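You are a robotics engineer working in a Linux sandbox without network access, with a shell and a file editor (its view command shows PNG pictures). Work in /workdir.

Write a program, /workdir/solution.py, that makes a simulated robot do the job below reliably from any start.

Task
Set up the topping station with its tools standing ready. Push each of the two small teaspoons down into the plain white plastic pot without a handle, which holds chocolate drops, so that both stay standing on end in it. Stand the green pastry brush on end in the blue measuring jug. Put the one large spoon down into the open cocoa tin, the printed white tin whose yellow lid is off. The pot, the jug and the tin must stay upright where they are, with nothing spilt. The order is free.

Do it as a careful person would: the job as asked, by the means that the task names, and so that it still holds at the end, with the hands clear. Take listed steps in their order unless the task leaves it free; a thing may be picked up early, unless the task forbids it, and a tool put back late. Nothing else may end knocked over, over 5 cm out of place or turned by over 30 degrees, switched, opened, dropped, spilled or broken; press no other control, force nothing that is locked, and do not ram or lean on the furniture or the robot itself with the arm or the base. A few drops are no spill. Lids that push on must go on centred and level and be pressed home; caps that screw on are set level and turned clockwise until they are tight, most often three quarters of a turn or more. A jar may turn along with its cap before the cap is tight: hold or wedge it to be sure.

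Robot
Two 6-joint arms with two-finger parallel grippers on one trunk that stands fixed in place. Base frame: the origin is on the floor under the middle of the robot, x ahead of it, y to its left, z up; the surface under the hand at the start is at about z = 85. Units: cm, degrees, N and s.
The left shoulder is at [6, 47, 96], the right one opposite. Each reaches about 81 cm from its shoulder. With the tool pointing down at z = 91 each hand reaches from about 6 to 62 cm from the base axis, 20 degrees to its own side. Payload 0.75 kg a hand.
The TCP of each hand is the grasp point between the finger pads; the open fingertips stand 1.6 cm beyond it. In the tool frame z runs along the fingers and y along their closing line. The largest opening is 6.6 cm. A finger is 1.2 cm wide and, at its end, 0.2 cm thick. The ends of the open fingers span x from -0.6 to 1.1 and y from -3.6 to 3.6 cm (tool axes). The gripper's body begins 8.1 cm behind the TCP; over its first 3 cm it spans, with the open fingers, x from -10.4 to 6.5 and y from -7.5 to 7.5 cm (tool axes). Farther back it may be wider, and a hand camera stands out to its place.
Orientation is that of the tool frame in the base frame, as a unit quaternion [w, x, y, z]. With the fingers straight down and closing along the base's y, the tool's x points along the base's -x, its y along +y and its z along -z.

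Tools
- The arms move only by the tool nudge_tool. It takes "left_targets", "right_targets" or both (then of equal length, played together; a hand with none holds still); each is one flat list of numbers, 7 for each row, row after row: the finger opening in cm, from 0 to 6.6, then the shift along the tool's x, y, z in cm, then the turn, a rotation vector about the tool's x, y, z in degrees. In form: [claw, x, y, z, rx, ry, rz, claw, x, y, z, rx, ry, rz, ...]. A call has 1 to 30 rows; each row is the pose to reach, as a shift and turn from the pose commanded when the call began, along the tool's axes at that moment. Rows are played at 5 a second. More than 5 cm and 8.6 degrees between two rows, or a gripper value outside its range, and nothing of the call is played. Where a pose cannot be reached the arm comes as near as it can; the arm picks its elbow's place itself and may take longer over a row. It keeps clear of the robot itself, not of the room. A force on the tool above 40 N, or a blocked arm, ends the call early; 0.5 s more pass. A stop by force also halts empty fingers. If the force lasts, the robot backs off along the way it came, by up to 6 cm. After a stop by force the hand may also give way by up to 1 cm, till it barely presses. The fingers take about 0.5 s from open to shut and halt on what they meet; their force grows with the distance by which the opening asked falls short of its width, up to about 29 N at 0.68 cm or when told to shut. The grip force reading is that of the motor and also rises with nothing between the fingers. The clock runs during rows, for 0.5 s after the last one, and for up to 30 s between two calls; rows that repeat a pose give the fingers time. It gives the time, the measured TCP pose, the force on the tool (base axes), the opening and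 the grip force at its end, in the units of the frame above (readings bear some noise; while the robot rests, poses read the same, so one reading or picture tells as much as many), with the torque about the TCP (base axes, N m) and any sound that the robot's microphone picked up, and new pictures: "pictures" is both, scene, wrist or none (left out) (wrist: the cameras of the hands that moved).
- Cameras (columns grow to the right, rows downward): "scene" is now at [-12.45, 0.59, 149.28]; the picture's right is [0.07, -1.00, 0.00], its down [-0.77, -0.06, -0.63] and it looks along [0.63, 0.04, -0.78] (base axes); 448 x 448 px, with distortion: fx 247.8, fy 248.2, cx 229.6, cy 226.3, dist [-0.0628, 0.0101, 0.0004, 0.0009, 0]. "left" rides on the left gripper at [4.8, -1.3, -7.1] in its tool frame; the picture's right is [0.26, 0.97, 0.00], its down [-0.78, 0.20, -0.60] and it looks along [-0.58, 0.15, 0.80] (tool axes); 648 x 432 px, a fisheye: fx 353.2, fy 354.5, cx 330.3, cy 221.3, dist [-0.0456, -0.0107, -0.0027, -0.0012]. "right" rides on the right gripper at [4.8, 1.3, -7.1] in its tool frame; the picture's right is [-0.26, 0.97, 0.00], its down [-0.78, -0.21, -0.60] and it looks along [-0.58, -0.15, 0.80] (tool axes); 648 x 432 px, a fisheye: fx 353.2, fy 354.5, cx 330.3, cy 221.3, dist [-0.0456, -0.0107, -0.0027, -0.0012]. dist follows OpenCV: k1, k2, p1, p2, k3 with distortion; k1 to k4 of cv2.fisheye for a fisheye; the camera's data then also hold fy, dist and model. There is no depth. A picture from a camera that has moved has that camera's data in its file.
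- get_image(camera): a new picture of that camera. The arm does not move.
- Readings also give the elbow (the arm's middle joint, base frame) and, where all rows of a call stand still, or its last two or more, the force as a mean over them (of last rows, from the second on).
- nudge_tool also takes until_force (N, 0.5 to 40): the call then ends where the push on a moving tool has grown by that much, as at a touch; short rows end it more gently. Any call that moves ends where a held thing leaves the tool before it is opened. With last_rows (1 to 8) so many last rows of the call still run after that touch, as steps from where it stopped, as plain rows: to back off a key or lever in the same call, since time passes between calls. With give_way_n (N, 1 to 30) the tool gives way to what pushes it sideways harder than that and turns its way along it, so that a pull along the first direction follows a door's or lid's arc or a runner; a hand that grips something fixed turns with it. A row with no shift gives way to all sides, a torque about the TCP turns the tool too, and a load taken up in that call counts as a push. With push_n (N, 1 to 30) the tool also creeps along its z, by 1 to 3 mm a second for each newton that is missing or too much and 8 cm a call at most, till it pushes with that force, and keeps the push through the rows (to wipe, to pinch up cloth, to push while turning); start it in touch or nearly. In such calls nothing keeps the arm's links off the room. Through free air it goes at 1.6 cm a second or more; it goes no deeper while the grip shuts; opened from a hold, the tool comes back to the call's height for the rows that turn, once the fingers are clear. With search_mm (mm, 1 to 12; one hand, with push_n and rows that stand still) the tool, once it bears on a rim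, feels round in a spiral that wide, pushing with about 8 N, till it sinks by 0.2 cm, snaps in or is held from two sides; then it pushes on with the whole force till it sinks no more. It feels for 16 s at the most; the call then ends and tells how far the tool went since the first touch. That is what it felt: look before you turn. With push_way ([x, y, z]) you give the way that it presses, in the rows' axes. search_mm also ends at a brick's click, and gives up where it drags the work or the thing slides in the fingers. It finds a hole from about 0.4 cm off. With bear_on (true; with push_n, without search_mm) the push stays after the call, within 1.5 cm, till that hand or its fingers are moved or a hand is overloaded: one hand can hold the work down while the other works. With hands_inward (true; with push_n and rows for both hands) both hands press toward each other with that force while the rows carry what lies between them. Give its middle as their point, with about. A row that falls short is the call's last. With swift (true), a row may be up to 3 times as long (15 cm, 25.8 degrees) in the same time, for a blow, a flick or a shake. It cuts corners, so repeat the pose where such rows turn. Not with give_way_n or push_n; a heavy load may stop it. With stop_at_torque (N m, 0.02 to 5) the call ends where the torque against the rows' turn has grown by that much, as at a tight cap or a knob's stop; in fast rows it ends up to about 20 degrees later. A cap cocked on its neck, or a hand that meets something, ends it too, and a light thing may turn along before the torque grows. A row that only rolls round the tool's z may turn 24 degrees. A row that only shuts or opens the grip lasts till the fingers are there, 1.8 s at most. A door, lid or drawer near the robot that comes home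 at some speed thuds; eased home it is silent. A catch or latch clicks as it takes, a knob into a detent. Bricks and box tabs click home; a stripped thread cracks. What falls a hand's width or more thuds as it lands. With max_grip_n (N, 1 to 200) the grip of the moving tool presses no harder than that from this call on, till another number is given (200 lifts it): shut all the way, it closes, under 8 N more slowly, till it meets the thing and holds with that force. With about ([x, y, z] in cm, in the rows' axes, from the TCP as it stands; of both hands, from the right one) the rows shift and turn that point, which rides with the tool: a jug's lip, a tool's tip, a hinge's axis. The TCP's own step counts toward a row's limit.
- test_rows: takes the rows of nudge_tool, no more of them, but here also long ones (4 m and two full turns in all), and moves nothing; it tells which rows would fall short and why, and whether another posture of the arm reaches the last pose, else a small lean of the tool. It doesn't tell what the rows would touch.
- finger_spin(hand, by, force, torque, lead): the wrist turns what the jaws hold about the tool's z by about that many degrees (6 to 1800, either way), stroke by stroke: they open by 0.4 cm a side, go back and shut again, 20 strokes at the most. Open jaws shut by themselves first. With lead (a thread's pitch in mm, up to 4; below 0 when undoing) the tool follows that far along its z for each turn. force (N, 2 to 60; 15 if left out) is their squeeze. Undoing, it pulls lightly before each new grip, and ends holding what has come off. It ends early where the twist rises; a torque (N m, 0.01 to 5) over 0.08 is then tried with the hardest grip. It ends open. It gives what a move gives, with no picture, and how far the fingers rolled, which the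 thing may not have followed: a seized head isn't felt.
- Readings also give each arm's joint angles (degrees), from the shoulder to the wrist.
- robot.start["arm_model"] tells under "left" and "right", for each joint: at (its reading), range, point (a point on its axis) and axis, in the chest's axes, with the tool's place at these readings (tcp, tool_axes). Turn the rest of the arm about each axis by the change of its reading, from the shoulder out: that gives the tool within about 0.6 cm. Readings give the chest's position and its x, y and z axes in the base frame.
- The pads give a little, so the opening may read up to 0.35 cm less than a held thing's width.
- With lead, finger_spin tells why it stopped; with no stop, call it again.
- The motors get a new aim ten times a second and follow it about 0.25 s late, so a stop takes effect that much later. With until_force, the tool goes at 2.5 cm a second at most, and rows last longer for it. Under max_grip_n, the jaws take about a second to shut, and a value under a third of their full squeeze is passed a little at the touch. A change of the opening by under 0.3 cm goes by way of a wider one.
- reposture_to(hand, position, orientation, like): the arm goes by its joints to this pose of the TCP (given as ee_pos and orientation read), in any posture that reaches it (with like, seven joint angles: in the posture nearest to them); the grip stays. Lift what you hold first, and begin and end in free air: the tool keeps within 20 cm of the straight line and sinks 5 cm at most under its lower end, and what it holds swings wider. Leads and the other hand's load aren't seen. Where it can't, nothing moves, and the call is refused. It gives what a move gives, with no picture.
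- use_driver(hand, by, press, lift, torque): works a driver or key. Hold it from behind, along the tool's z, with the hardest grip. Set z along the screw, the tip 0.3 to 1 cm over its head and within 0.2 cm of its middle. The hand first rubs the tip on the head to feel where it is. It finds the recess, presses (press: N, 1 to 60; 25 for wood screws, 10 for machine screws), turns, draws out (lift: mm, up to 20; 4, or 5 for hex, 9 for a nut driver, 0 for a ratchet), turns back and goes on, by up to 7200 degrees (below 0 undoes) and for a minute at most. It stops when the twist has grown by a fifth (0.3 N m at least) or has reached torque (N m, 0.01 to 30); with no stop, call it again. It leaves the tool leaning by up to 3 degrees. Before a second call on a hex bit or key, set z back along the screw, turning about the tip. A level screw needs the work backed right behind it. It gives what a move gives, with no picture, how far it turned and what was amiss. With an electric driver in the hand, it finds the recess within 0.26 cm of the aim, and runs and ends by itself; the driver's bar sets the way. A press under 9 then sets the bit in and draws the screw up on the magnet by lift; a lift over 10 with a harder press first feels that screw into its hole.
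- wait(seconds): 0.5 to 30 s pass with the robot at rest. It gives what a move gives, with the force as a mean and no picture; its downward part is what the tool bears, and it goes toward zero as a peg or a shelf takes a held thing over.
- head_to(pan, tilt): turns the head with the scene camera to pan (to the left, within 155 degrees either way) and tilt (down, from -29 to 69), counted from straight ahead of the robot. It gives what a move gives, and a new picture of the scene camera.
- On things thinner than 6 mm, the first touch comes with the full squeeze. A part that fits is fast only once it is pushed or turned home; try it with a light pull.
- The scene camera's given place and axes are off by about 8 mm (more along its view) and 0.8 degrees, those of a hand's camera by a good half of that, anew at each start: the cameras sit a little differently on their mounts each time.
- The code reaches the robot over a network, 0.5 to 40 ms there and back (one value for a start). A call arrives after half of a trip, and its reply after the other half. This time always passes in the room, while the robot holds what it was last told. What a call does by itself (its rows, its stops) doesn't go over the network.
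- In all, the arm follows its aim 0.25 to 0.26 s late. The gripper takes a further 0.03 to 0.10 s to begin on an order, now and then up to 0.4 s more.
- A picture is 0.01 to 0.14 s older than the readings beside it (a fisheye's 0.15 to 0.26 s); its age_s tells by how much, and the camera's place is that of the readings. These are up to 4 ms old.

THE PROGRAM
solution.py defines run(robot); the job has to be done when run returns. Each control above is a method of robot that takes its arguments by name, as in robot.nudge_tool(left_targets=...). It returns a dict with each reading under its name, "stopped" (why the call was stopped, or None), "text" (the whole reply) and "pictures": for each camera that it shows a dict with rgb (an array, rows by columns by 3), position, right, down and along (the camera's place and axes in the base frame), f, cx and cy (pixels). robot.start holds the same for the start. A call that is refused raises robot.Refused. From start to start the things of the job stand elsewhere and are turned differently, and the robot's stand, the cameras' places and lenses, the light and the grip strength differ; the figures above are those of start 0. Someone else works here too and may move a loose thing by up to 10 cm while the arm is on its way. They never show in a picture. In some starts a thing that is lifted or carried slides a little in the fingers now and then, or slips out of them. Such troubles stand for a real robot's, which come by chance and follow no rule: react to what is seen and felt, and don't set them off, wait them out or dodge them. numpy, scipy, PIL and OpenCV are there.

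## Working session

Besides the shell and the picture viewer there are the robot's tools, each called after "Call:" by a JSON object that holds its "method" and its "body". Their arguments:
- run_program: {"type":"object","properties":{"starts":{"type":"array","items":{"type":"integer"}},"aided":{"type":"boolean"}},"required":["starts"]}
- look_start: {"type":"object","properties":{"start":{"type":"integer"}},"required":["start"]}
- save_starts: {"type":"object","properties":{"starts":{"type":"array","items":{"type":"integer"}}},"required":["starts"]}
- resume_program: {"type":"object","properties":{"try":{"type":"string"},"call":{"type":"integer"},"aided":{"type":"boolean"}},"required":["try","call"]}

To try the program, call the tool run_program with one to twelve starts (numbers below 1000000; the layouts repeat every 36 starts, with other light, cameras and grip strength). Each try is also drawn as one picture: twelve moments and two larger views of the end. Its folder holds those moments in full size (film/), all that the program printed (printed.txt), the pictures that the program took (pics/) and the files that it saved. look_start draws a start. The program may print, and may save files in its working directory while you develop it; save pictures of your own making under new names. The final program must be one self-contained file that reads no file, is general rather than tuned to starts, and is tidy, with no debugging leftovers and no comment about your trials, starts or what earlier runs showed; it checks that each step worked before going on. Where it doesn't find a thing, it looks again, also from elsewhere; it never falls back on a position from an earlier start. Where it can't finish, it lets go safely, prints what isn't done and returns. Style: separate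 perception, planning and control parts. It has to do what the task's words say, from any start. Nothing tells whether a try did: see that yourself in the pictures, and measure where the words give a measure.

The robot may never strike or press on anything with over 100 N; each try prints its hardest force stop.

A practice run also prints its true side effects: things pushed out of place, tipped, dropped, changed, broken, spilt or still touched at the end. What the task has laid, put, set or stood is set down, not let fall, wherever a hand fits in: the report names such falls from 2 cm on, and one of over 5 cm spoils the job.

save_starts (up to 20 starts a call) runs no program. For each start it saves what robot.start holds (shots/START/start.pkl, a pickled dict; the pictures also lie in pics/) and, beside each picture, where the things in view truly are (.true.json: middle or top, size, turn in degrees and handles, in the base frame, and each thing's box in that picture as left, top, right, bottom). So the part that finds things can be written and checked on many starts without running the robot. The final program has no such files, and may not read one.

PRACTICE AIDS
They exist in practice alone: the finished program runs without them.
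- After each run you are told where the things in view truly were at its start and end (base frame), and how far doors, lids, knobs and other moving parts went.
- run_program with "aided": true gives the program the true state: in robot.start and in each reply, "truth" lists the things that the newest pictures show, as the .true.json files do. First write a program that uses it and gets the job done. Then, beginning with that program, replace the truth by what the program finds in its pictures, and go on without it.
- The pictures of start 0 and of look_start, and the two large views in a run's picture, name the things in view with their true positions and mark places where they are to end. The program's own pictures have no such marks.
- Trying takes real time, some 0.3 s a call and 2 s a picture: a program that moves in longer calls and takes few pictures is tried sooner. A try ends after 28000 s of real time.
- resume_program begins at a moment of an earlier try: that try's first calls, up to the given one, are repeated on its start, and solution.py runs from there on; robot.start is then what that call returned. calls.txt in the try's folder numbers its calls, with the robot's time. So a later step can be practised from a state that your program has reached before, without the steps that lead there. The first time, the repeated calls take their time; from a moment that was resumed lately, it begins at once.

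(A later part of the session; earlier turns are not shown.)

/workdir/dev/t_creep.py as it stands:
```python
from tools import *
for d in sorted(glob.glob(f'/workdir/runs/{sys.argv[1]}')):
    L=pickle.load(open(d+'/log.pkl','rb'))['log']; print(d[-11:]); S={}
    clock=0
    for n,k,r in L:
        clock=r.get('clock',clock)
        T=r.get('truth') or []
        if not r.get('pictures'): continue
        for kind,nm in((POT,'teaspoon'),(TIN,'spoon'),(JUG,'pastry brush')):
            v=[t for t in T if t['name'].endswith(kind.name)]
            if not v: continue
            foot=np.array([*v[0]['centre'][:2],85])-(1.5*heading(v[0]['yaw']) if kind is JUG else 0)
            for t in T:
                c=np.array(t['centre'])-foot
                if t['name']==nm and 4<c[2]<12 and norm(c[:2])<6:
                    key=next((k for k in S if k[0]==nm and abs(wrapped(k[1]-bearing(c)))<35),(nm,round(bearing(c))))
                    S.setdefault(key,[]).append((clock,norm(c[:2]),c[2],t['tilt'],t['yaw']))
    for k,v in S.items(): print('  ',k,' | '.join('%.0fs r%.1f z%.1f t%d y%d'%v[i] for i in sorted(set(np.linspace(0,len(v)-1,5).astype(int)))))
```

Call:
{"method": "run_program", "body": {"starts": [38,39,41,49,51,58,64,67], "aided": true}}

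```text
start 38: the program ran to its end; ended at 445 s after 242 calls; force stops 0; side effects: none; picture: runs/013_start38/film.png
truly, at the start (base frame, cm): teaspoon middle [47.5, 15.4, 85.7], turned -78.0 degrees; chocolate drop pot middle [61.3, 3.5, 90.5], turned -75.0 degrees; teaspoon middle [39.0, 1.2, 85.7], turned -150.0 degrees; pastry brush middle [39.6, -21.7, 85.5], turned -54.0 degrees; measuring jug middle [63.8, -27.0, 92.2], turned 52.0 degrees; spoon middle [39.1, 31.7, 85.9], turned -97.0 degrees; cocoa tin middle [49.7, 28.1, 91.3], turned -93.0 degrees
truly, at the end (base frame, cm): teaspoon middle [47.5, 15.4, 85.7], turned -78.0 degrees; chocolate drop pot middle [61.3, 3.3, 90.5], turned -77.0 degrees; teaspoon middle [57.4, 4.5, 92.8], turned -18.0 degrees; pastry brush middle [63.6, -26.6, 94.3], turned -123.0 degrees; measuring jug middle [63.8, -27.0, 92.2], turned 52.0 degrees; spoon middle [50.5, 26.4, 94.2], turned 111.0 degrees; cocoa tin middle [49.6, 28.1, 91.3], turned -93.0 degrees
teaspoon: the right arm was stopped: stopped in row 8 (right hand): the held thing left the tool; the commanded pose is now the measured one
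teaspoon: no hand gets at it
teaspoon: no hand gets at it
teaspoon: no hand gets at it
teaspoon: no hand gets at it
teaspoon: no hand gets at it
Not done: a teaspoon is not in the pot.

start 39: the program ran to its end; ended at 636 s after 395 calls; force stops 0; side effects: none; picture: runs/013_start39/film.png
truly, at the start (base frame, cm): teaspoon middle [45.8, -21.1, 85.7], turned 172.0 degrees; chocolate drop pot middle [71.1, -15.8, 90.5], turned 75.0 degrees; teaspoon middle [31.0, -14.2, 85.7], turned -127.0 degrees; pastry brush middle [33.8, -36.3, 85.5], turned -175.0 degrees; measuring jug middle [61.2, -36.9, 92.2], turned 34.0 degrees; spoon middle [28.4, 14.7, 85.9], turned -58.0 degrees; cocoa tin middle [45.1, -0.1, 91.3], turned -71.0 degrees
truly, at the end (base frame, cm): teaspoon middle [72.8, -13.2, 92.2], turned -122.0 degrees; chocolate drop pot middle [71.6, -16.2, 90.5], turned 79.0 degrees; teaspoon middle [68.3, -18.8, 92.5], turned 58.0 degrees; pastry brush middle [61.5, -41.9, 94.6], turned 80.0 degrees; measuring jug middle [61.8, -39.0, 92.2], turned 34.0 degrees; spoon middle [45.7, -2.2, 94.4], turned 103.0 degrees; cocoa tin middle [45.2, 0.0, 91.3], turned -72.0 degrees
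The topping station is set up.

start 41: the program ran to its end; ended at 904 s after 467 calls; force stops 0; side effects: none; picture: runs/013_start41/film.png
truly, at the start (base frame, cm): teaspoon middle [43.7, 7.7, 85.7], turned 42.0 degrees; chocolate drop pot middle [67.8, 10.8, 90.5], turned -57.0 degrees; teaspoon middle [34.5, 31.6, 85.7], turned 117.0 degrees; pastry brush middle [40.5, -15.6, 85.5], turned -137.0 degrees; measuring jug middle [61.8, -22.7, 92.2], turned -38.0 degrees; spoon middle [47.2, 41.6, 85.9], turned -60.0 degrees; cocoa tin middle [68.8, 28.9, 91.3], turned -66.0 degrees
truly, at the end (base frame, cm): chocolate drop pot middle [67.7, 10.8, 90.5], turned -55.0 degrees; pastry brush middle [60.7, -25.8, 95.6], turned 82.0 degrees; measuring jug middle [61.8, -22.7, 92.2], turned -38.0 degrees; spoon middle [68.2, 29.2, 94.9], turned -89.0 degrees; cocoa tin middle [68.8, 29.0, 91.3], turned -67.0 degrees
brush: the right arm was stopped: stopped in row 8 (right hand): the held thing left the tool; the commanded pose is now the measured one
brush: the right arm was stopped: stopped in row 8 (right hand): the held thing left the tool; the commanded pose is now the measured one
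spoon: the spoon is no longer under the hand
spoon: the spoon is not seen in the hand
spoon: the left arm was stopped: stopped in row 9 (left hand): the held thing left the tool; the commanded pose is now the measured one
The topping station is set up.

start 49: the program ran to its end; ended at 481 s after 278 calls; force stops 0; side effects: none; picture: runs/013_start49/film.png
truly, at the start (base frame, cm): teaspoon middle [41.8, -18.9, 85.7], turned 121.0 degrees; chocolate drop pot middle [58.3, -19.3, 90.5], turned -12.0 degrees; teaspoon middle [31.7, -5.6, 85.7], turned 89.0 degrees; pastry brush middle [37.5, -45.6, 85.5], turned -76.0 degrees; measuring jug middle [69.9, -37.2, 92.2], turned 29.0 degrees; spoon middle [44.9, 6.6, 85.9], turned 52.0 degrees; cocoa tin middle [59.5, -5.4, 91.3], turned -112.0 degrees
truly, at the end (base frame, cm): teaspoon middle [61.8, -20.2, 92.3], turned 175.0 degrees; chocolate drop pot middle [58.3, -19.4, 90.5], turned -13.0 degrees; teaspoon middle [58.4, -15.6, 92.2], turned -125.0 degrees; pastry brush middle [70.8, -35.2, 95.4], turned -135.0 degrees; measuring jug middle [69.9, -37.2, 92.2], turned 29.0 degrees; spoon middle [60.3, -4.1, 94.1], turned -135.0 degrees; cocoa tin middle [59.5, -5.4, 91.3], turned -112.0 degrees
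The topping station is set up.

start 51: the program ran to its end; ended at 602 s after 311 calls; force stops 0; side effects: none; picture: runs/013_start51/film.png
truly, at the start (base frame, cm): teaspoon middle [48.0, 2.9, 85.7], turned -116.0 degrees; chocolate drop pot middle [63.3, -6.2, 90.5], turned 42.0 degrees; teaspoon middle [35.9, 4.4, 85.7], turned 129.0 degrees; pastry brush middle [32.3, -20.4, 85.5], turned 79.0 degrees; measuring jug middle [65.0, -31.3, 92.2], turned -125.0 degrees; spoon middle [42.3, 33.4, 85.9], turned 45.0 degrees; cocoa tin middle [62.5, 17.0, 91.3], turned -100.0 degrees
truly, at the end (base frame, cm): teaspoon middle [61.1, -2.5, 93.1], turned -39.0 degrees; chocolate drop pot middle [63.3, -6.0, 90.5], turned 38.0 degrees; pastry brush middle [68.0, -25.9, 95.4], turned -132.0 degrees; measuring jug middle [65.2, -30.8, 92.2], turned -120.0 degrees; spoon middle [61.5, 18.4, 94.2], turned -68.0 degrees; cocoa tin middle [62.5, 17.1, 91.3], turned -101.0 degrees
The topping station is set up.

start 58: the program ran to its end; ended at 734 s after 375 calls; force stops 0; side effects: none; picture: runs/013_start58/film.png
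truly, at the start (base frame, cm): teaspoon middle [41.0, -5.0, 85.7], turned -100.0 degrees; chocolate drop pot middle [56.0, -20.4, 90.5], turned 79.0 degrees; teaspoon middle [28.7, -0.8, 85.7], turned -160.0 degrees; pastry brush middle [33.1, -23.6, 85.5], turned 151.0 degrees; measuring jug middle [45.3, -39.1, 92.2], turned -5.0 degrees; spoon middle [30.2, 23.8, 85.9], turned 99.0 degrees; cocoa tin middle [57.3, 3.8, 91.3], turned 11.0 degrees; pastry brush middle [57.7, 30.0, 85.5], turned -78.0 degrees
truly, at the end (base frame, cm): teaspoon middle [58.5, -17.5, 92.2], turned -156.0 degrees; chocolate drop pot middle [56.1, -20.4, 90.5], turned 80.0 degrees; teaspoon middle [36.9, -7.7, 85.8], turned 13.0 degrees; pastry brush middle [45.5, -39.4, 94.2], turned 166.0 degrees; measuring jug middle [45.3, -39.1, 92.2], turned -4.0 degrees; spoon middle [57.0, 1.8, 94.4], turned 93.0 degrees; cocoa tin middle [57.3, 3.8, 91.3], turned 11.0 degrees
teaspoon: the right arm was stopped: stopped in row 8 (right hand): the held thing left the tool; the commanded pose is now the measured one
teaspoon: no hand gets at it
teaspoon: the teaspoon is not seen in the hand
teaspoon: the right arm was stopped: stopped in row 6 (right hand): the held thing left the tool; the commanded pose is now the measured one
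Not done: a teaspoon is not in the pot.

start 64: the program ran to its end; ended at 783 s after 425 calls; force stops 0; side effects: none; picture: runs/013_start64/film.png
truly, at the start (base frame, cm): teaspoon middle [27.5, 0.8, 85.7], turned 97.0 degrees; chocolate drop pot middle [68.4, 8.0, 90.5], turned -37.0 degrees; teaspoon middle [42.0, 6.0, 85.7], turned 88.0 degrees; pastry brush middle [31.9, -16.9, 85.5], turned 135.0 degrees; measuring jug middle [61.8, -15.6, 92.2], turned -2.0 degrees; spoon middle [32.5, 24.3, 85.9], turned -157.0 degrees; cocoa tin middle [49.3, 23.8, 91.3], turned -104.0 degrees; tapered steel bowl middle [57.1, -58.0, 88.0], turned -90.0 degrees; shallow steel basin middle [39.4, -76.7, 87.7], turned -90.0 degrees
truly, at the end (base frame, cm): chocolate drop pot middle [68.3, 7.8, 90.5], turned -35.0 degrees; teaspoon middle [65.1, 10.3, 93.1], turned 1.0 degrees; pastry brush middle [60.9, -14.0, 94.3], turned -110.0 degrees; measuring jug middle [61.8, -15.5, 92.2], turned -2.0 degrees; spoon middle [50.0, 25.7, 94.5], turned -100.0 degrees; cocoa tin middle [49.3, 23.8, 91.3], turned -104.0 degrees
spoon: the left arm was stopped: stopped in row 8 (left hand): the held thing left the tool; the commanded pose is now the measured one
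teaspoon: no hand gets at it
The topping station is set up.

start 67: the program ran to its end; ended at 375 s after 184 calls; force stops 0; side effects: none; picture: runs/013_start67/film.png
truly, at the start (base frame, cm): teaspoon middle [46.5, -15.1, 85.7], turned 93.0 degrees; chocolate drop pot middle [58.8, -11.8, 90.5], turned 0.0 degrees; teaspoon middle [32.4, -8.7, 85.7], turned 57.0 degrees; pastry brush middle [27.3, -33.1, 85.5], turned 112.0 degrees; measuring jug middle [55.1, -31.2, 92.2], turned -4.0 degrees; spoon middle [41.3, 2.5, 85.9], turned -4.0 degrees; cocoa tin middle [47.3, 15.8, 91.3], turned -123.0 degrees
truly, at the end (base frame, cm): teaspoon middle [46.5, -15.1, 85.7], turned 93.0 degrees; chocolate drop pot middle [58.8, -11.7, 90.5], turned -1.0 degrees; teaspoon middle [59.0, -8.3, 92.2], turned -56.0 degrees; pastry brush middle [57.5, -30.9, 95.7], turned -144.0 degrees; measuring jug middle [55.1, -31.2, 92.2], turned -4.0 degrees; spoon middle [47.5, 14.7, 94.9], turned 79.0 degrees; cocoa tin middle [47.3, 15.8, 91.3], turned -123.0 degrees
teaspoon: no hand gets at it
teaspoon: no hand gets at it
teaspoon: no hand gets at it
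teaspoon: no hand gets at it
teaspoon: no hand gets at it
teaspoon: no hand gets at it
teaspoon: no hand gets at it
Not done: a teaspoon is not in the pot.
```

```bash
cd /workdir/dev; python t_creep.py '013*' | cut -c1-170; grep -h -B3 "left the tool" ../runs/013*/trace.txt | cut -c1-100
```

```text
013_start38
   ('pastry brush', 65) 85s r1.7 z9.3 t58 y-123 | 175s r1.7 z9.3 t58 y-123 | 258s r1.7 z9.3 t58 y-123 | 356s r1.7 z9.3 t58 y-123 | 427s r1.7 z9.3 t58 y-123
   ('spoon', -72) 175s r1.9 z9.4 t71 y107 | 238s r1.9 z9.4 t71 y107 | 316s r1.9 z9.4 t71 y108 | 391s r1.9 z9.3 t70 y110 | 427s r1.9 z9.2 t70 y111
   ('teaspoon', 163) 415s r4.1 z7.8 t108 y-18 | 427s r4.1 z7.8 t108 y-18 | 427s r4.1 z7.8 t108 y-18 | 427s r4.1 z7.8 t108 y-18 | 427s r4.1 z7.8 t108 y-18
013_start39
   ('pastry brush', -65) 91s r2.3 z9.6 t119 y80 | 216s r2.3 z9.6 t119 y80 | 383s r2.3 z9.6 t119 y80 | 511s r2.3 z9.6 t119 y80 | 625s r2.3 z9.6 t119 y80
   ('spoon', -76) 187s r2.1 z9.8 t78 y104 | 300s r2.3 z9.4 t74 y103 | 431s r2.3 z9.4 t73 y103 | 520s r2.3 z9.4 t73 y103 | 625s r2.3 z9.4 t73 y103
   ('teaspoon', 69) 490s r3.3 z7.3 t76 y-114 | 520s r3.3 z7.3 t76 y-114 | 554s r3.3 z7.3 t76 y-114 | 590s r3.3 z7.3 t75 y-114 | 625s r3.2 z7.2 t74 y-122
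   ('teaspoon', -142) 625s r4.2 z7.5 t106 y58
013_start41
   ('teaspoon', 166) 443s r3.4 z6.8 t119 y-51 | 561s r3.4 z6.8 t117 y-41 | 752s r3.4 z6.8 t117 y-41 | 812s r3.7 z7.2 t112 y-47 | 888s r3.7 z7.1 t112 y-48
   ('pastry brush', -89) 650s r4.0 z10.6 t103 y82 | 707s r4.0 z10.6 t103 y82 | 768s r4.0 z10.6 t103 y82 | 832s r4.0 z10.6 t103 y82 | 888s r4.0 z10.6 t103 y82
   ('spoon', 159) 888s r0.9 z9.9 t93 y-68
013_start49
   ('pastry brush', 51) 87s r3.5 z10.4 t72 y-135 | 187s r3.5 z10.4 t72 y-135 | 261s r3.5 z10.4 t72 y-135 | 380s r3.5 z10.4 t72 y-135 | 469s r3.5 z10.4 t72 y-135
   ('spoon', -171) 219s r1.2 z9.9 t90 y-67 | 243s r1.1 z9.9 t89 y-86 | 253s r1.1 z9.9 t89 y-86 | 273s r1.1 z9.9 t89 y-86 | 286s r1.0 z9.9 t88 y-99
   ('teaspoon', 100) 313s r3.9 z7.4 t83 y-92 | 343s r3.9 z7.3 t79 y-117 | 394s r3.9 z7.2 t79 y-117 | 428s r3.9 z7.2 t79 y-117 | 469s r3.8 z7.2 t78 y-125
   ('spoon', 124) 313s r0.4 z9.7 t82 y-132 | 324s r0.4 z9.7 t81 y-132 | 333s r0.4 z9.7 t81 y-132 | 338s r0.4 z9.7 t81 y-132 | 343s r0.4 z9.6 t80 y-133
   ('spoon', 74) 351s r0.7 z9.5 t78 y-135 | 394s r0.9 z9.5 t77 y-135 | 416s r0.9 z9.5 t77 y-135 | 439s r0.9 z9.5 t77 y-135 | 469s r1.5 z9.1 t70 y-135
   ('teaspoon', -13) 469s r3.6 z7.3 t75 y175
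013_start51
   ('pastry brush', 60) 91s r4.1 z10.4 t72 y-132 | 198s r4.1 z10.4 t72 y-132 | 328s r4.1 z10.4 t72 y-132 | 482s r4.1 z10.4 t72 y-132 | 588s r4.1 z10.4 t72 y-132
   ('spoon', 135) 263s r1.8 z9.4 t77 y-59 | 349s r1.9 z9.4 t76 y-61 | 426s r1.8 z9.3 t75 y-66 | 523s r1.6 z9.2 t74 y-68 | 588s r1.6 z9.2 t74 y-68
   ('teaspoon', -141) 391s r3.8 z7.7 t112 y18 | 436s r3.8 z7.7 t112 y16 | 523s r3.8 z7.7 t111 y16 | 556s r3.8 z7.7 t111 y16 | 588s r3.8 z7.6 t114 y5
   ('teaspoon', 121) 588s r4.2 z8.2 t108 y-39
013_start58
   ('pastry brush', -13) 147s r1.7 z9.2 t58 y166 | 251s r1.7 z9.2 t58 y166 | 381s r1.7 z9.2 t58 y166 | 555s r1.7 z9.2 t58 y166 | 692s r1.7 z9.2 t58 y166
   ('spoon', -113) 241s r1.3 z9.9 t83 y79 | 329s r1.6 z9.8 t80 y84 | 455s r2.1 z9.4 t75 y90 | 576s r2.0 z9.4 t74 y93 | 692s r2.0 z9.4 t74 y93
   ('teaspoon', 51) 455s r3.8 z7.3 t79 y-150 | 505s r3.8 z7.3 t79 y-150 | 571s r3.8 z7.2 t78 y-155 | 610s r3.8 z7.2 t78 y-155 | 692s r3.8 z7.2 t78 y-155
013_start64
   ('pastry brush', 68) 100s r1.6 z9.3 t58 y-110 | 281s r1.6 z9.3 t58 y-110 | 454s r1.6 z9.3 t58 y-110 | 602s r1.6 z9.3 t58 y-110 | 770s r1.6 z9.3 t58 y-110
   ('spoon', 31) 368s r1.7 z9.8 t99 y-134 | 471s r1.7 z9.8 t99 y-133 | 550s r1.7 z9.8 t99 y-133 | 622s r2.1 z9.5 t95 y-112 | 731s r2.1 z9.5 t92 y-105
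   ('teaspoon', -129) 574s r3.6 z7.8 t96 y45 | 608s r3.6 z7.8 t95 y45 | 661s r3.6 z7.8 t95 y45 | 731s r3.5 z7.8 t95 y46 | 746s r3.5 z7.8 t94 y46
   ('spoon', 70) 742s r2.0 z9.5 t91 y-101 | 742s r2.0 z9.5 t91 y-101 | 746s r2.0 z9.5 t91 y-101 | 746s r2.0 z9.5 t91 y-101 | 770s r2.0 z9.5 t91 y-100
   ('teaspoon', 142) 770s r4.1 z8.1 t114 y1
013_start67
   ('pastry brush', 3) 93s r3.9 z10.7 t79 y-144 | 168s r3.9 z10.7 t79 y-144 | 249s r3.9 z10.7 t79 y-144 | 294s r3.9 z10.7 t79 y-144 | 334s r3.9 z10.7 t79 y-144
   ('spoon', -80) 195s r1.1 z9.9 t82 y79 | 234s r1.1 z9.9 t82 y79 | 291s r1.1 z9.9 t82 y79 | 334s r1.1 z9.9 t82 y79 | 334s r1.1 z9.9 t82 y79
   ('teaspoon', 87) 320s r3.4 z7.3 t94 y-56 | 334s r3.4 z7.2 t94 y-56 | 334s r3.4 z7.2 t94 y-56 | 334s r3.4 z7.2 t94 y-56 | 334s r3.4 z7.2 t94 y-56
[114]    handle 0.72 [-0.  -0.2] -1 z85.0
[117]    handle 0.71 [-0.2 -0.1] 0 z85.0
[128]    handle 0.67 [-0.  -0.1] -1 z84.7 frozen
[131] TROUBLE ('the right arm was stopped: stopped in row 8 (right hand): the held thing left the to
--
[45]    handle 0.62 [0.2 0.1] -0 z85.0
[49]    handle 0.57 [ 0.7 -0. ] -1 z85.0
[59]    handle 0.48 [-0.  0.] -0 z85.1 frozen
[62] TROUBLE ('the right arm was stopped: stopped in row 8 (right hand): the held thing left the too
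--
[71]    handle 0.73 [ 0.1 -0.1] 1 z85.0
[74]    handle 0.74 [-0. -0.] 0 z85.0
[84]    handle 0.72 [0.1 0. ] -0 z85.1
[87] TROUBLE ('the right arm was stopped: stopped in row 8 (right hand): the held thing left the too
--
[363]    handle 0.77 [-0.2 -0.3] -2 z85.0
[366]    handle 0.80 [ 0.3 -0.1] -1 z85.0
[376]    handle 0.76 [ 0.  -0.1] -0 z85.1
[379] TROUBLE ('the left arm was stopped: stopped in row 9 (left hand): the held thing left the tool
--
[156]    handle 0.82 [-0.2  0.2] -0 z85.0
[159]    handle 0.77 [-0.1 -0.2] -1 z85.0
[169]    handle 0.85 [-0.2 -0.1] -0 z84.9
[172] TROUBLE ('the right arm was stopped: stopped in row 8 (right hand): the held thing left the to
--
[363]    held 0.10 0.00 off [1.  0.3 1.1] rot [-0.2 -0.7]
[363]    UNSEEN
[366] TROUBLE ('the teaspoon is not seen in the hand',)
[370] TROUBLE ('the right arm was stopped: stopped in row 6 (right hand): the held thing left the to
--
[107]    handle 0.65 [ 0.8 -4. ] -6 z85.0
[110]    handle 0.45 [ 1.  -2.6] -4 z85.0
[120]    handle 0.83 [-0.  -0.2] 2 z85.1
[123] TROUBLE ('the left arm was stopped: stopped in row 8 (left hand): the held thing left the tool
```

```bash
cd /workdir; ls; ls runs dev src; wc -l src/*.py
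```

```text
dev
pics
runs
shots
solution.py
src
start0
dev:
base.py
build.sh
e1.py
e2.py
e3.py
e4.py
e5.py
e6.py
e7.py
ed.py
logger.py
m.png
mont.py
o1.txt
o2.txt
overlay.py
sheet0.png
sheet1.png
sheet2.png
sheet3.png
sol.py
survey.py
survey.txt
t1.py
t2.py
t3.py
t4.py
t5.py
t6.py
t7.py
t8.py
t_E.py
t_creep.py
t_dbg.py
t_log.py
t_order.py
t_plan.py
t_scene.py
tools.py
view.py
x.py

runs:
002_start1
004_start0
005_start0
006_start0
007_start0
008_start22
008_start34
008_start5
008_start8
009_start27
009_start35
010_start0
010_start27
010_start3
010_start35
011_start0
011_start22
011_start28
011_start8
012_start0
012_start13
012_start27
012_start32
013_start38
013_start39
013_start41
013_start49
013_start51
013_start58
013_start64
013_start67

src:
00_head.py
10_view.py
11_flat.py
12_vessel.py
13_held.py
14_table.py
20_arm.py
21_plan.py
30_control.py
40_job.py
  229 src/00_head.py
  247 src/10_view.py
  103 src/11_flat.py
  123 src/12_vessel.py
  120 src/13_held.py
  117 src/14_table.py
  172 src/20_arm.py
  175 src/21_plan.py
  207 src/30_control.py
  459 src/40_job.py
 1952 total
```

```bash
cd /workdir; cat src/00_head.py src/40_job.py
```

```text
"""Sets up the topping station: teaspoons into the pot, brush into the jug, spoon into the tin.

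Perception fits outline models of the things to the pictures. Planning chooses a hand, a grasp and
free paths. Control moves the soft arms and checks each step. Units are cm and degrees.
"""
import copy
import itertools
from dataclasses import dataclass, replace
from functools import cached_property

import cv2
import numpy as np
from scipy.spatial.transform import Rotation

TABLE = 85.0
UP = np.array([0.0, 0.0, 1.0])
HANDS = ("left", "right")


# ======================================================================================
# Geometry
# ======================================================================================

def norm(v):
    return np.linalg.norm(v, axis=-1)


def unit(v):
    v = np.asarray(v, float)
    return v / (norm(v)[..., None] + 1e-12)


def vector(*parts):
    return np.stack(np.broadcast_arrays(*parts), -1).astype(float)


def heading(angle):
    a = np.radians(angle)
    return vector(np.cos(a), np.sin(a), 0.0)


def bearing(v):
    return np.degrees(np.arctan2(v[..., 1], v[..., 0]))


def wrapped(angle):
    return (angle + 180.0) % 360.0 - 180.0


def angle_between(a, b):
    return np.degrees(np.arccos(np.clip(np.sum(unit(a) * unit(b), -1), -1, 1)))


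def turn(rotvec):
    """Rotation matrices for rotation vectors."""
    v = np.asarray(rotvec, float)
    return Rotation.from_rotvec(v.reshape(-1, 3), degrees=True).as_matrix().reshape(v.shape + (3,))


def turn_y(angle):
    return turn(vector(0.0, angle, 0.0))


def turn_z(angle):
    return turn(vector(0.0, 0.0, angle))


def rotvec_of(matrix):
    return Rotation.from_matrix(matrix).as_rotvec(degrees=True)


def transposed(matrix):
    return np.swapaxes(matrix, -1, -2)


def rotated(matrix, v):
    return np.einsum("...ij,...j->...i", matrix, v)


def grid(*axes):
    """All combinations of the given values, one to a row."""
    return np.stack(np.meshgrid(*axes, indexing="ij"), -1).reshape(-1, len(axes)).astype(float)


def steps(half, step):
    n = int(round(half / step))
    return np.arange(-n, n + 1) * step


@dataclass(eq=False)
class Pose:
    """A place p and axes R; both may carry leading batch dimensions."""
    p: np.ndarray
    R: np.ndarray

    def __matmul__(self, other):
        return Pose(self.p + rotated(self.R, other.p), self.R @ other.R)

    def __getitem__(self, index):
        return Pose(self.p[index], self.R[index])

    def inverse(self):
        return Pose(-rotated(transposed(self.R), self.p), transposed(self.R))

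    def shifted(self, shift):
        p = self.p + shift
        return Pose(p, np.broadcast_to(self.R, p.shape + (3,)))

    def point(self, local):
        return self.p + rotated(self.R, np.asarray(local, float))

    def points(self, local):
        return self.p[..., None, :] + local @ transposed(self.R)


# ======================================================================================
# The things of the job
# ======================================================================================

@dataclass(frozen=True)
class VesselKind:
    name: str
    foot_radius: float
    rim_radius: float
    height: float
    floor: float


@dataclass(frozen=True)
class UtensilKind:
    """Its frame has the origin under the handle's end, x towards the head and z up as it lies."""
    name: str
    profile: tuple      # rows of distance from the handle's end, half width, height; five round the end
    thickness: float
    outlined: float     # how much of the length shows as an outline on the table
    head: float         # where the widest part is
    hold: float         # where the fingers take it for standing it up
    tilts: tuple        # how far the fingers may lean towards the head as they take it
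    opening: float      # how wide the fingers are as they come down around it
    squeeze: float      # the grip that keeps it from swinging without rolling it over
    vessel: VesselKind
    aside: float        # how far off the vessel's middle it is set down
    leans: tuple        # how far it may lean to that side, so that it comes to rest on the nearest rim

    @property
    def length(self):
        return self.profile[-1][0]

    def half_width(self, along):
        return np.interp(along, *np.array(self.profile).T[[0, 1]])

    def height(self, along):
        return np.interp(along, *np.array(self.profile).T[[0, 2]])

    def spine(self, along):
        return vector(along, 0.0, self.height(along))


SPOON_PROFILE = np.array([
    (0.0, 0.0, 0.15), (0.03, 0.16, 0.15), (0.12, 0.3, 0.15), (0.26, 0.41, 0.15), (0.45, 0.45, 0.15),
    (2.0, 0.41, 0.33), (5.0, 0.3, 0.75), (7.0, 0.22, 1.05), (8.6, 0.19, 1.25),
    (9.4, 0.25, 1.15), (9.9, 0.8, 1.05), (10.6, 1.27, 1.05), (11.5, 1.43, 1.1), (12.5, 1.25, 1.15),
    (13.4, 0.8, 1.2), (14.0, 0.2, 1.25)])
BRUSH_PROFILE = (
    (0.0, 0.0, 0.55), (0.01, 0.3, 0.55), (0.04, 0.55, 0.55), (0.15, 0.72, 0.55), (0.45, 0.8, 0.55),
    (7.3, 0.68, 0.55), (12.0, 1.75, 0.55), (21.0, 1.75, 0.55))

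POT = VesselKind("pot", 4.4, 5.3, 11.0, 0.4)
TIN = VesselKind("tin", 3.75, 3.75, 12.5, 0.4)
JUG = VesselKind("jug", 5.0, 5.95, 14.4, 0.4)
VESSELS = (JUG, TIN, POT)

TEASPOON = UtensilKind("teaspoon", tuple(map(tuple, SPOON_PROFILE)), thickness=0.16, outlined=14.0, head=11.6,
                       hold=3.2, tilts=(12, 20, 28, 36), opening=3.4, squeeze=18, vessel=POT, aside=2.4, leans=(9,))
SPOON = UtensilKind("spoon", tuple(map(tuple, SPOON_PROFILE * 1.35)), thickness=0.22, outlined=18.9, head=15.7,
                    hold=5.6, tilts=(5, 14, 23, 32), opening=3.6, squeeze=25, vessel=TIN, aside=0.0, leans=(2, 8))
BRUSH = UtensilKind("brush", BRUSH_PROFILE, thickness=1.1, outlined=14.2, head=18.0,
                    hold=3.4, tilts=(-4, 5, 14, 23), opening=5.4, squeeze=30, vessel=JUG, aside=2.1, leans=(9,))
UTENSILS = (TEASPOON, SPOON, BRUSH)


@dataclass(eq=False)
class Vessel:
    kind: VesselKind
    foot: np.ndarray
    score: float = 0.0
    handle_bearings: tuple = ()     # the ways in which the jug's handle may point
    holds: tuple = ()               # the utensils that stand in it, relative to its foot

    @property
    def mouth(self):
        return self.foot + UP * self.kind.height

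    def shifted(self, shift):
        return replace(self, foot=self.foot + shift)


@dataclass(eq=False)
class Utensil:
    kind: UtensilKind
    pose: Pose
    score: float = 0.0

    @property
    def yaw(self):
        return float(bearing(self.pose.R[:, 0]))

    @property
    def middle(self):
        return self.at(self.kind.length / 2)

    @property
    def tip(self):
        return self.at(self.kind.length)

    def at(self, along):
        return self.pose.point(self.kind.spine(along))

    def spine(self, count=12):
        return self.at(np.linspace(0, self.kind.length, count))

    def shifted(self, shift):
        return replace(self, pose=self.pose.shifted(shift))

    def rolled(self, angle):
        """The same, turned about its handle at the place where that is held."""
        before, centre, beyond = self.kind.spine(self.kind.hold + np.array([-1, 0, 1]))
        R = turn(angle * unit(beyond - before))
        return replace(self, pose=self.pose @ Pose(centre - R @ centre, R))


# ======================================================================================
# Control: the two arms at the table
# ======================================================================================

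PARKED = np.array([0, -45, 105, 0, 110, 0.0])
HEAD_TILT = 44
WHOLE_TABLE = table_area((15, 84), (-62, 62), 0.5)


class Station:
    """The robot at the table: moves the arms past the things and keeps track of these."""

    def __init__(self, robot):
        self.link = Link(robot)
        self.arms = {hand: Arm(self.link, hand) for hand in HANDS}
        self.table = Table()
        self.scene = None       # the scene camera's view with both arms parked

    def other(self, arm):
        return next(other for other in self.arms.values() if other is not arm)

    def room(self, arm):
        return Room(self.table.columns(), self.other(arm).balls())

    def travel(self, arm, goal):
        """Takes an arm to joint angles, around whatever is in the way."""
        path = plan_path(arm.kinematics, self.room(arm), arm.carried(), arm.q, goal)
        if path is None:
            raise Trouble(f"the {arm.hand} arm finds no free way")
        arm.follow(path, 2.5 if arm.load else 3.5)

    def travel_to(self, arm, pose):
        q, ease = arm.kinematics.solve(pose)
        if ease < -0.1:
            raise Trouble(f"the {arm.hand} hand does not reach there")
        self.travel(arm, q)

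    def park(self, arm):
        if np.abs(arm.q - PARKED).max() > 8:
            self.travel(arm, PARKED)
        if arm.claw < FULL_OPENING and not arm.load:
            arm.grip(FULL_OPENING)

    def park_both(self):
        first, second = sorted(self.arms.values(), key=lambda arm: -arm.tool.p[2])
        try:
            self.park(first)
        finally:
            self.park(second)
        self.park(first)

    def scene_view(self):
        """A picture of the scene camera with the arms masked."""
        view = View(self.link.picture("scene"), 2)
        view.pose = view.pose.shifted(self.table.shift)
        for arm in self.arms.values():
            view.hide_balls(*body_balls(arm.kinematics, arm.q, finger_balls(arm.opening)), 1.5)
        return view

    def view_of(self, arm, points, distances, elevations, liking, room=None):
        """Takes a hand's camera to where it sees the points, and gives its view."""
        q = plan_view(arm.kinematics, room or self.room(arm), arm.sight, points, distances, elevations, liking)
        if q is None:
            raise Trouble(f"the {arm.hand} hand finds no place to look from")
        self.travel(arm, q)
        view = arm.view()
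        view.hide_balls(*self.other(arm).balls(), 1.0)
        return view

    def survey(self):
        """Parks the arms and finds the vessels and the lying utensils with the scene camera."""
        self.park_both()
        self.scene = self.scene_view()
        for arm in self.arms.values():
            self.scene.hide_balls(*arm.balls(), 1.5)
        if self.table.edge is None:
            self.table.edge = find_front_edge(self.scene)
        self.table.note_vessels(self.scene)
        self.table.lying = self.table.utensils_in(self.scene, UTENSILS, WHOLE_TABLE)

    def other_views(self):
        """Views from elsewhere: with the head turned, then with the hands over the table."""
        for pan in (25, -25, 0):
            self.link.call("head_to", pan=pan, tilt=HEAD_TILT)
            yield self.scene_view()
        for x, y in itertools.product((36, 58), (10, -12, 32, -36)):
            arm = self.arms["left" if y > 0 else "right"]
            self.park(self.other(arm))
            yield self.view_of(arm, area_around((x, y), 9, 9), (34, 42), (45, 60, 75), lambda q, eyes: 0)

    def search(self, kind, futile):
        """Looks from elsewhere until a utensil of that kind and its vessel are found."""
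        views = self.other_views()
        for view in views:
            if kind.vessel not in self.table.vessels:
                self.table.note_vessels(view)
            for one in self.table.utensils_in(view, [kind], WHOLE_TABLE):
                if not any(overlap(one, known) and known.kind is one.kind for known in self.table.lying):
                    self.table.lying.append(one)
            if kind.vessel in self.table.vessels and self.table.candidate(kind, futile):
                break
        self.link.call("head_to", pan=0, tilt=HEAD_TILT)
        self.park_both()


# ======================================================================================
# Control: taking utensils up and laying them down
# ======================================================================================

def inspect(station, arm, utensil, grasp):
    """The utensils of the same kind that a hand's camera finds at and around the place of a lying one."""
    over = arm.kinematics.solve(utensil.pose @ approach(grasp, HOVER))[0]
    view = station.view_of(arm, utensil.spine(), (27, 33), (55, 70, 85),
                           lambda q, eyes: norm((q - over) * [2, 1, 1, 0.7, 1, 0.5]) / 25)
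    found = station.table.utensils_in(view, [utensil.kind], area_around(utensil.middle, 16, 0.4))
    return [one for one in found if one.kind is utensil.kind and one.score > 0.25]


def find_handle(arm, utensil, hold, reach):
    """Where a lying utensil is, by a look from close above it."""
    lengthwise = reach * (end_in_view(utensil.pose.inverse() @ arm.tool) > -1.2)
    seen = refit_close(arm.view(), utensil, hold, reach, lengthwise)
    if seen.score < 0.18:
        raise Trouble(f"the {utensil.kind.name} is no longer under the hand")
    return seen


def straddle(station, arm, utensil, grasp):
    """Sets the fingertips on the table on both sides of a handle. Gives the utensil as it is found there."""
    kind, hold = utensil.kind, grasp.point((0, 0, FINGERTIP_Z))[0]
    station.travel_to(arm, utensil.pose @ approach(grasp, HOVER))
    utensil = find_handle(arm, utensil, hold, 3.6)
    arm.slide_to(utensil.pose @ approach(grasp, LOW))
    arm.grip(kind.opening)
    utensil = find_handle(arm, utensil, hold, 2.0)
    room = kind.opening / 2 - kind.half_width(hold) - 0.55
    for height, patience in ((1.6, 1), (1.2, 1), (1.2, 2)):
        arm.slide_to((utensil.pose @ grasp).shifted(UP * height))
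        if not arm.press(-UP, 4.5, keep=0.2 - 0.45 * kind.thickness):
            raise Trouble("the fingers do not find the table")
        touched = utensil.shifted(UP * np.clip(arm.fingertip_height() - utensil.pose.p[2], -2, 0.8))
        utensil = find_handle(arm, touched, hold, 1.6)
        miss = (utensil.pose.inverse() @ arm.tool).p - grasp.p
        if abs(miss[0]) < 0.18 * hold * patience and abs(miss[1]) < min(room, 0.7) and miss[2] < 0.2:
            return utensil
        arm.rise(1.4)
    raise Trouble(f"the fingers do not get around the {kind.name}")


def take(station, arm, utensil, grasp):
    """Takes a lying utensil up. Tells where its middle was found."""
    utensil = straddle(station, arm, utensil, grasp)
    along = (utensil.pose.inverse() @ arm.tool).p[0] - grasp.p[0]
    arm.grip(0, max_grip_n=utensil.kind.squeeze)
    arm.grasp = grasp.shifted([along, 0, 0])
    arm.load = Utensil(utensil.kind, arm.grasp.inverse())
    for height in (2, LIFT - 2):
        arm.check_load()
        arm.rise(height)
    arm.check_load()
    arm.load = arm.load_guesses()[0]
    return utensil.middle


def lay(station, arm, pose):
    """Lays the held utensil on the table."""
    tool = pose @ arm.grasp
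    station.travel_to(arm, tool.shifted(UP * HOVER))
    arm.slide_to(tool.shifted(UP * 2.0))
    arm.press(-UP, 4.5)
    arm.let_go()
    arm.rise(LIFT)


def put_back(station, arm):
    """Lays the held utensil on the nearest bare place."""
    poses = station.table.bare_poses(arm.load.kind)
    costs = lying_costs(arm.kinematics, station.room(arm), arm.load.kind, arm.grasp, poses)
    costs += norm(poses.p - arm.tool.p) / 30
    if not np.isfinite(costs).any():
        raise Trouble(f"there is no place to lay the {arm.load.kind.name}")
    lay(station, arm, poses[np.argmin(costs)])


# ======================================================================================
# Control: standing a utensil in its vessel
# ======================================================================================

class Insertion:
    """One hand stands its utensil in the vessel. The other hand's camera watches it from the side.

    A second view gives the distance: that of the scene camera or, where that is blocked, one that the
    watching hand took from another place.
    """

    def __init__(self, station, arm):
        self.station, self.arm, self.watcher = station, arm, station.other(arm)
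        self.kind = arm.load.kind
        self.vessel = station.table.vessels[self.kind.vessel]
        self.error = np.zeros(3)    # where the cameras see the hand, less where it is read
        self.before = None          # the watching hand's view before the utensil came
        self.sureness = 0.0         # how well the vessel showed in it
        self.eyes = []              # the places from which it has watched
        self.earlier = None         # its views from another place, with the holding hand's pose at that time

    def carry_out(self):
        """Tells whether the utensil was seen standing afterwards."""
        waiting = self.arm.q
        for _ in range(3):
            entry = self.aim()[1]
            self.set_watch(entry)
            self.station.travel_to(self.arm, entry)
            tool = self.centre()
            if tool:
                self.lower(tool)
                return self.leave()
            self.station.travel(self.arm, waiting)
        raise Trouble(f"the {self.kind.name} is not seen in the hand")

    def centre(self):
        """Brings the tip over the mouth. Gives the tool's pose to go down to, or None if the views do not tell."""
        arm = self.arm
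        for _ in range(5):
            arm.check_load()
            if not self.measure():
                return None
            tool, entry = self.aim(arm.tool)
            miss = norm(arm.tool.point(arm.load.tip) - entry.point(arm.load.tip))
            swing = norm(rotvec_of(arm.tool.R.T @ entry.R))
            arm.slide_to(entry)
            if miss < 1.2 and swing < 8:
                return tool
        raise Trouble(f"the {self.kind.name} does not get over the {self.vessel.kind.name}")

    def aim(self, near=None):
        """The tool's poses with the held utensil on the vessel's floor, and over its mouth."""
        arm, station = self.arm, self.station
        room, vessel = Room(station.table.columns(-self.error), self.watcher.balls()), self.vessel.shifted(-self.error)
        pose, cost = plan_stand(arm.kinematics, room, arm.load, vessel, station.scene.pose.p, near)
        if not np.isfinite(cost):
            raise Trouble(f"the {self.kind.name} cannot be stood up as it is held")
        tool = pose @ arm.load.pose.inverse()
        return tool, tool.shifted(entry_shift(vessel, tool.point(arm.load.tip)))

    def set_watch(self, entry):
        """Brings the other hand's camera to where it sees the vessel and, from the side, the coming utensil."""
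        arm, station = self.arm, self.station
        coming = Utensil(self.kind, entry @ arm.load.pose)
        arrived = arm.kinematics.solve(entry)[0]
        centres, radii = body_balls(arm.kinematics, np.linspace(arm.q, arrived, 3), finger_balls(1.0))
        room = Room(station.table.columns(), (np.concatenate(centres), np.tile(radii, 3)), self.vessel)
        second_eye = (self.earlier[0] if self.earlier else station.scene).pose.p

        def liking(q, eyes):
            crossing = 90 - np.abs(90 - angle_between(coming.tip - eyes, coming.tip - second_eye))
            sideways = unit((coming.tip - eyes) * [1, 1, 0]) @ entry.R[:, 1]
            again = sum(np.maximum(1 - angle_between(coming.tip - eyes, coming.tip - eye) / 25, 0) for eye in self.eyes)
            return 2 * strain((crossing - 15) / 50) + 2.5 * (1 - sideways ** 2) + 6 * again

        points = np.concatenate([vessel_body(self.vessel)[1::4], [self.vessel.foot] * 3, coming.spine()[2:]])
        self.before = station.view_of(self.watcher, points, (36, 43, 51, 60), (12, 24, 36, 48), liking, room)
        self.before.hide_balls(*arm.balls(), 1.0)
        self.eyes.append(self.before.pose.p)
        self.sureness = align_view(self.before, self.vessel, 7)
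        if self.sureness < 0.25:
            raise Moved(f"the {self.vessel.kind.name} is not seen from the side")

    def watch(self):
        view = self.watcher.view()
        view.pose = self.before.pose
        return view

    def earlier_views(self):
        """The views from the other place, as if that camera had gone along with the holding hand since."""
        now, before, tool = self.earlier
        now = now.copy()
        now.pose = self.arm.tool.shifted(self.error) @ tool.shifted(self.error).inverse() @ now.pose
        return now, before

    def measure(self):
        """Measures how the utensil lies in the fingers and where these truly are. Tells whether that worked."""
        arm, station = self.arm, self.station
        close, scene = self.watch(), station.scene_view()
        if station.table.any_vessel_moved(scene) or vessel_sureness(close, self.vessel) < 0.55 * self.sureness:
            raise Moved("a vessel was moved")
        far_views = self.earlier_views() if self.earlier else (scene, station.scene)
        hand = arm.tool.shifted(self.error)
        guesses = [Utensil(self.kind, hand @ load.pose) for load in arm.load_guesses()]
        seen, scores = max((fit_held((close, self.before), far_views, guess, hand.R[:, 1]) for guess in guesses),
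                           key=lambda fit: sum(fit[1]))
        if min(scores) < SURE_HELD:
            if scores[0] >= SURE_HELD:
                self.earlier = (close, self.before, arm.tool)
            return False
        self.error = self.error + seen.at(self.kind.hold) - guesses[0].at(self.kind.hold)
        arm.load = Utensil(self.kind, arm.tool.shifted(self.error).inverse() @ seen.pose)
        return True

    def lower(self, tool):
        """Takes the utensil in and pushes it down to the vessel's floor."""
        arm = self.arm
        if arm.press(-UP, OVER_RIM + 2, lag=1.2, step=1.0):
            raise Trouble(f"the {self.kind.name} has met the rim")
        arm.slide_to(tool.shifted(UP * 2.4), step=0.8)
        arm.press(-UP, 7.0, lag=1.3, step=0.5)
        if arm.tool.p[2] > tool.p[2] + 2:
            raise Trouble(f"the {self.kind.name} does not go down")

    def leave(self):
        """Lets go and lifts the hand away. Tells whether the utensil is then seen standing."""
        arm, table = self.arm, self.station.table
        placed = Utensil(self.kind, arm.tool.shifted(self.error) @ arm.load.pose)
        arm.let_go()
        table.vessels[self.vessel.kind].holds += (placed.shifted(-self.vessel.foot),)
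        arm.rise(LIFT)
        view = self.watch()
        view.hide_balls(*arm.balls(), 1.0)
        standing = fit_standing(view, self.before, self.vessel, placed)
        table.correct(table.shift - self.error, 4)
        return standing.score > 0.15


# ======================================================================================
# The job
# ======================================================================================

class Job:
    ROUNDS = 20

    def __init__(self, robot):
        self.station = Station(robot)
        self.table = self.station.table
        self.todo = [BRUSH, SPOON, TEASPOON, TEASPOON]
        self.failed = {kind: [] for kind in self.todo}      # the plans that did not work
        self.setbacks = dict.fromkeys(self.todo, 0)
        self.futile = []                                    # places where a hand's camera found nothing
        self.unsure = []

    def carry_out(self):
        station = self.station
        station.link.call("head_to", pan=0, tilt=HEAD_TILT)
        for _ in range(self.ROUNDS):
            if not self.todo:
                break
            kind = min(self.todo, key=lambda kind: self.setbacks[kind] // 2)
            try:
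                self.clear_hands()
                station.survey()
                self.advance(kind)
            except Trouble as trouble:
                print(f"{kind.name}: {trouble}")
                self.setbacks[kind] += 1
        self.finish()

    def plan(self, utensil):
        station, kind = self.station, utensil.kind
        plan = plan_pick({hand: arm.kinematics for hand, arm in station.arms.items()},
                         {hand: Room(self.table.columns(), body_balls(station.other(arm).kinematics, PARKED, FINGER_BALLS))
                          for hand, arm in station.arms.items()},
                         utensil, self.table.vessels[kind.vessel], station.scene.pose.p,
                         self.table.bare_poses(kind), self.failed[kind])
        if plan is None:
            raise Trouble("no hand gets at it")
        return plan

    def choose(self, kind):
        """The utensil of that kind to take next. It is struck from the table's list."""
        table = self.table
        if kind.vessel not in table.vessels or not table.candidate(kind, self.futile):
            self.station.search(kind, self.futile)
        utensil = table.candidate(kind, self.futile)
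        if kind.vessel not in table.vessels or not utensil:
            self.futile = []
            raise Trouble("it or its vessel is not found")
        table.lying.remove(utensil)
        return utensil

    def pick(self, utensil):
        """Looks at a utensil with the hand that is to take it, and takes it. Gives the plan that was followed."""
        station, table = self.station, self.table
        listed = utensil.middle - table.shift

        def learn(middle, weight):
            if norm(middle - table.shift - listed) < 4.5:
                table.correct(middle - listed, weight)

        plan = self.plan(utensil)
        for _ in range(3):
            arm = station.arms[plan.hand]
            station.park(station.other(arm))
            found = inspect(station, arm, utensil, plan.grasp)
            if not found:
                self.futile.append(utensil)
                raise Trouble("it is not where it seemed to be")
            seen = min(found, key=lambda one: norm(one.middle - utensil.middle))
            still = norm(seen.middle - utensil.middle) < 5 and abs(wrapped(seen.yaw - utensil.yaw)) < 10
            if still:
                learn(seen.middle, 1)
            utensil, plan = seen, self.plan(seen)
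            if still and plan.hand == arm.hand:
                break
        self.failed[utensil.kind].append(plan)
        arm = station.arms[plan.hand]
        station.park(station.other(arm))
        learn(take(station, arm, utensil, plan.grasp), 3)
        return plan

    def advance(self, kind):
        """Gets one utensil into its vessel, or to a place from where that can be done."""
        station = self.station
        plan = self.pick(self.choose(kind))
        arm = station.arms[plan.hand]
        if plan.relay:
            lay(station, arm, plan.relay)
            self.failed[kind] = []
            return
        for _ in range(3):
            try:
                if not Insertion(station, arm).carry_out():
                    self.unsure.append(kind)
                self.todo.remove(kind)
                self.failed[kind] = []
                return
            except Moved:
                arm.rise(4)
                station.survey()
        raise Trouble("the vessels do not stand still")

    def clear_hands(self):
        """Lifts the hands away from the things, and lays down what they hold."""
        for arm in sorted(self.station.arms.values(), key=lambda arm: arm.load is not None):
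            if arm.holds_something():
                arm.rise(max(TABLE + 19 - arm.tool.point(arm.load.tip)[2], 1))
                put_back(self.station, arm)
            elif arm.claw == 0:
                arm.let_go()
            if arm.tool.p[2] < TABLE + 17:
                arm.rise(TABLE + 19 - arm.tool.p[2])
            self.station.park(arm)

    def finish(self):
        for _ in range(3):
            try:
                self.clear_hands()
                break
            except Trouble as trouble:
                print(f"clearing the hands: {trouble}")
        for kind in self.todo:
            print(f"Not done: a {kind.name} is not in the {kind.vessel.name}.")
        for kind in self.unsure:
            print(f"Not confirmed: a {kind.name} was let go in the {kind.vessel.name}, but not seen standing.")
        if not self.todo and not self.unsure:
            print("The topping station is set up.")


def run(robot):
    Job(robot).carry_out()
```

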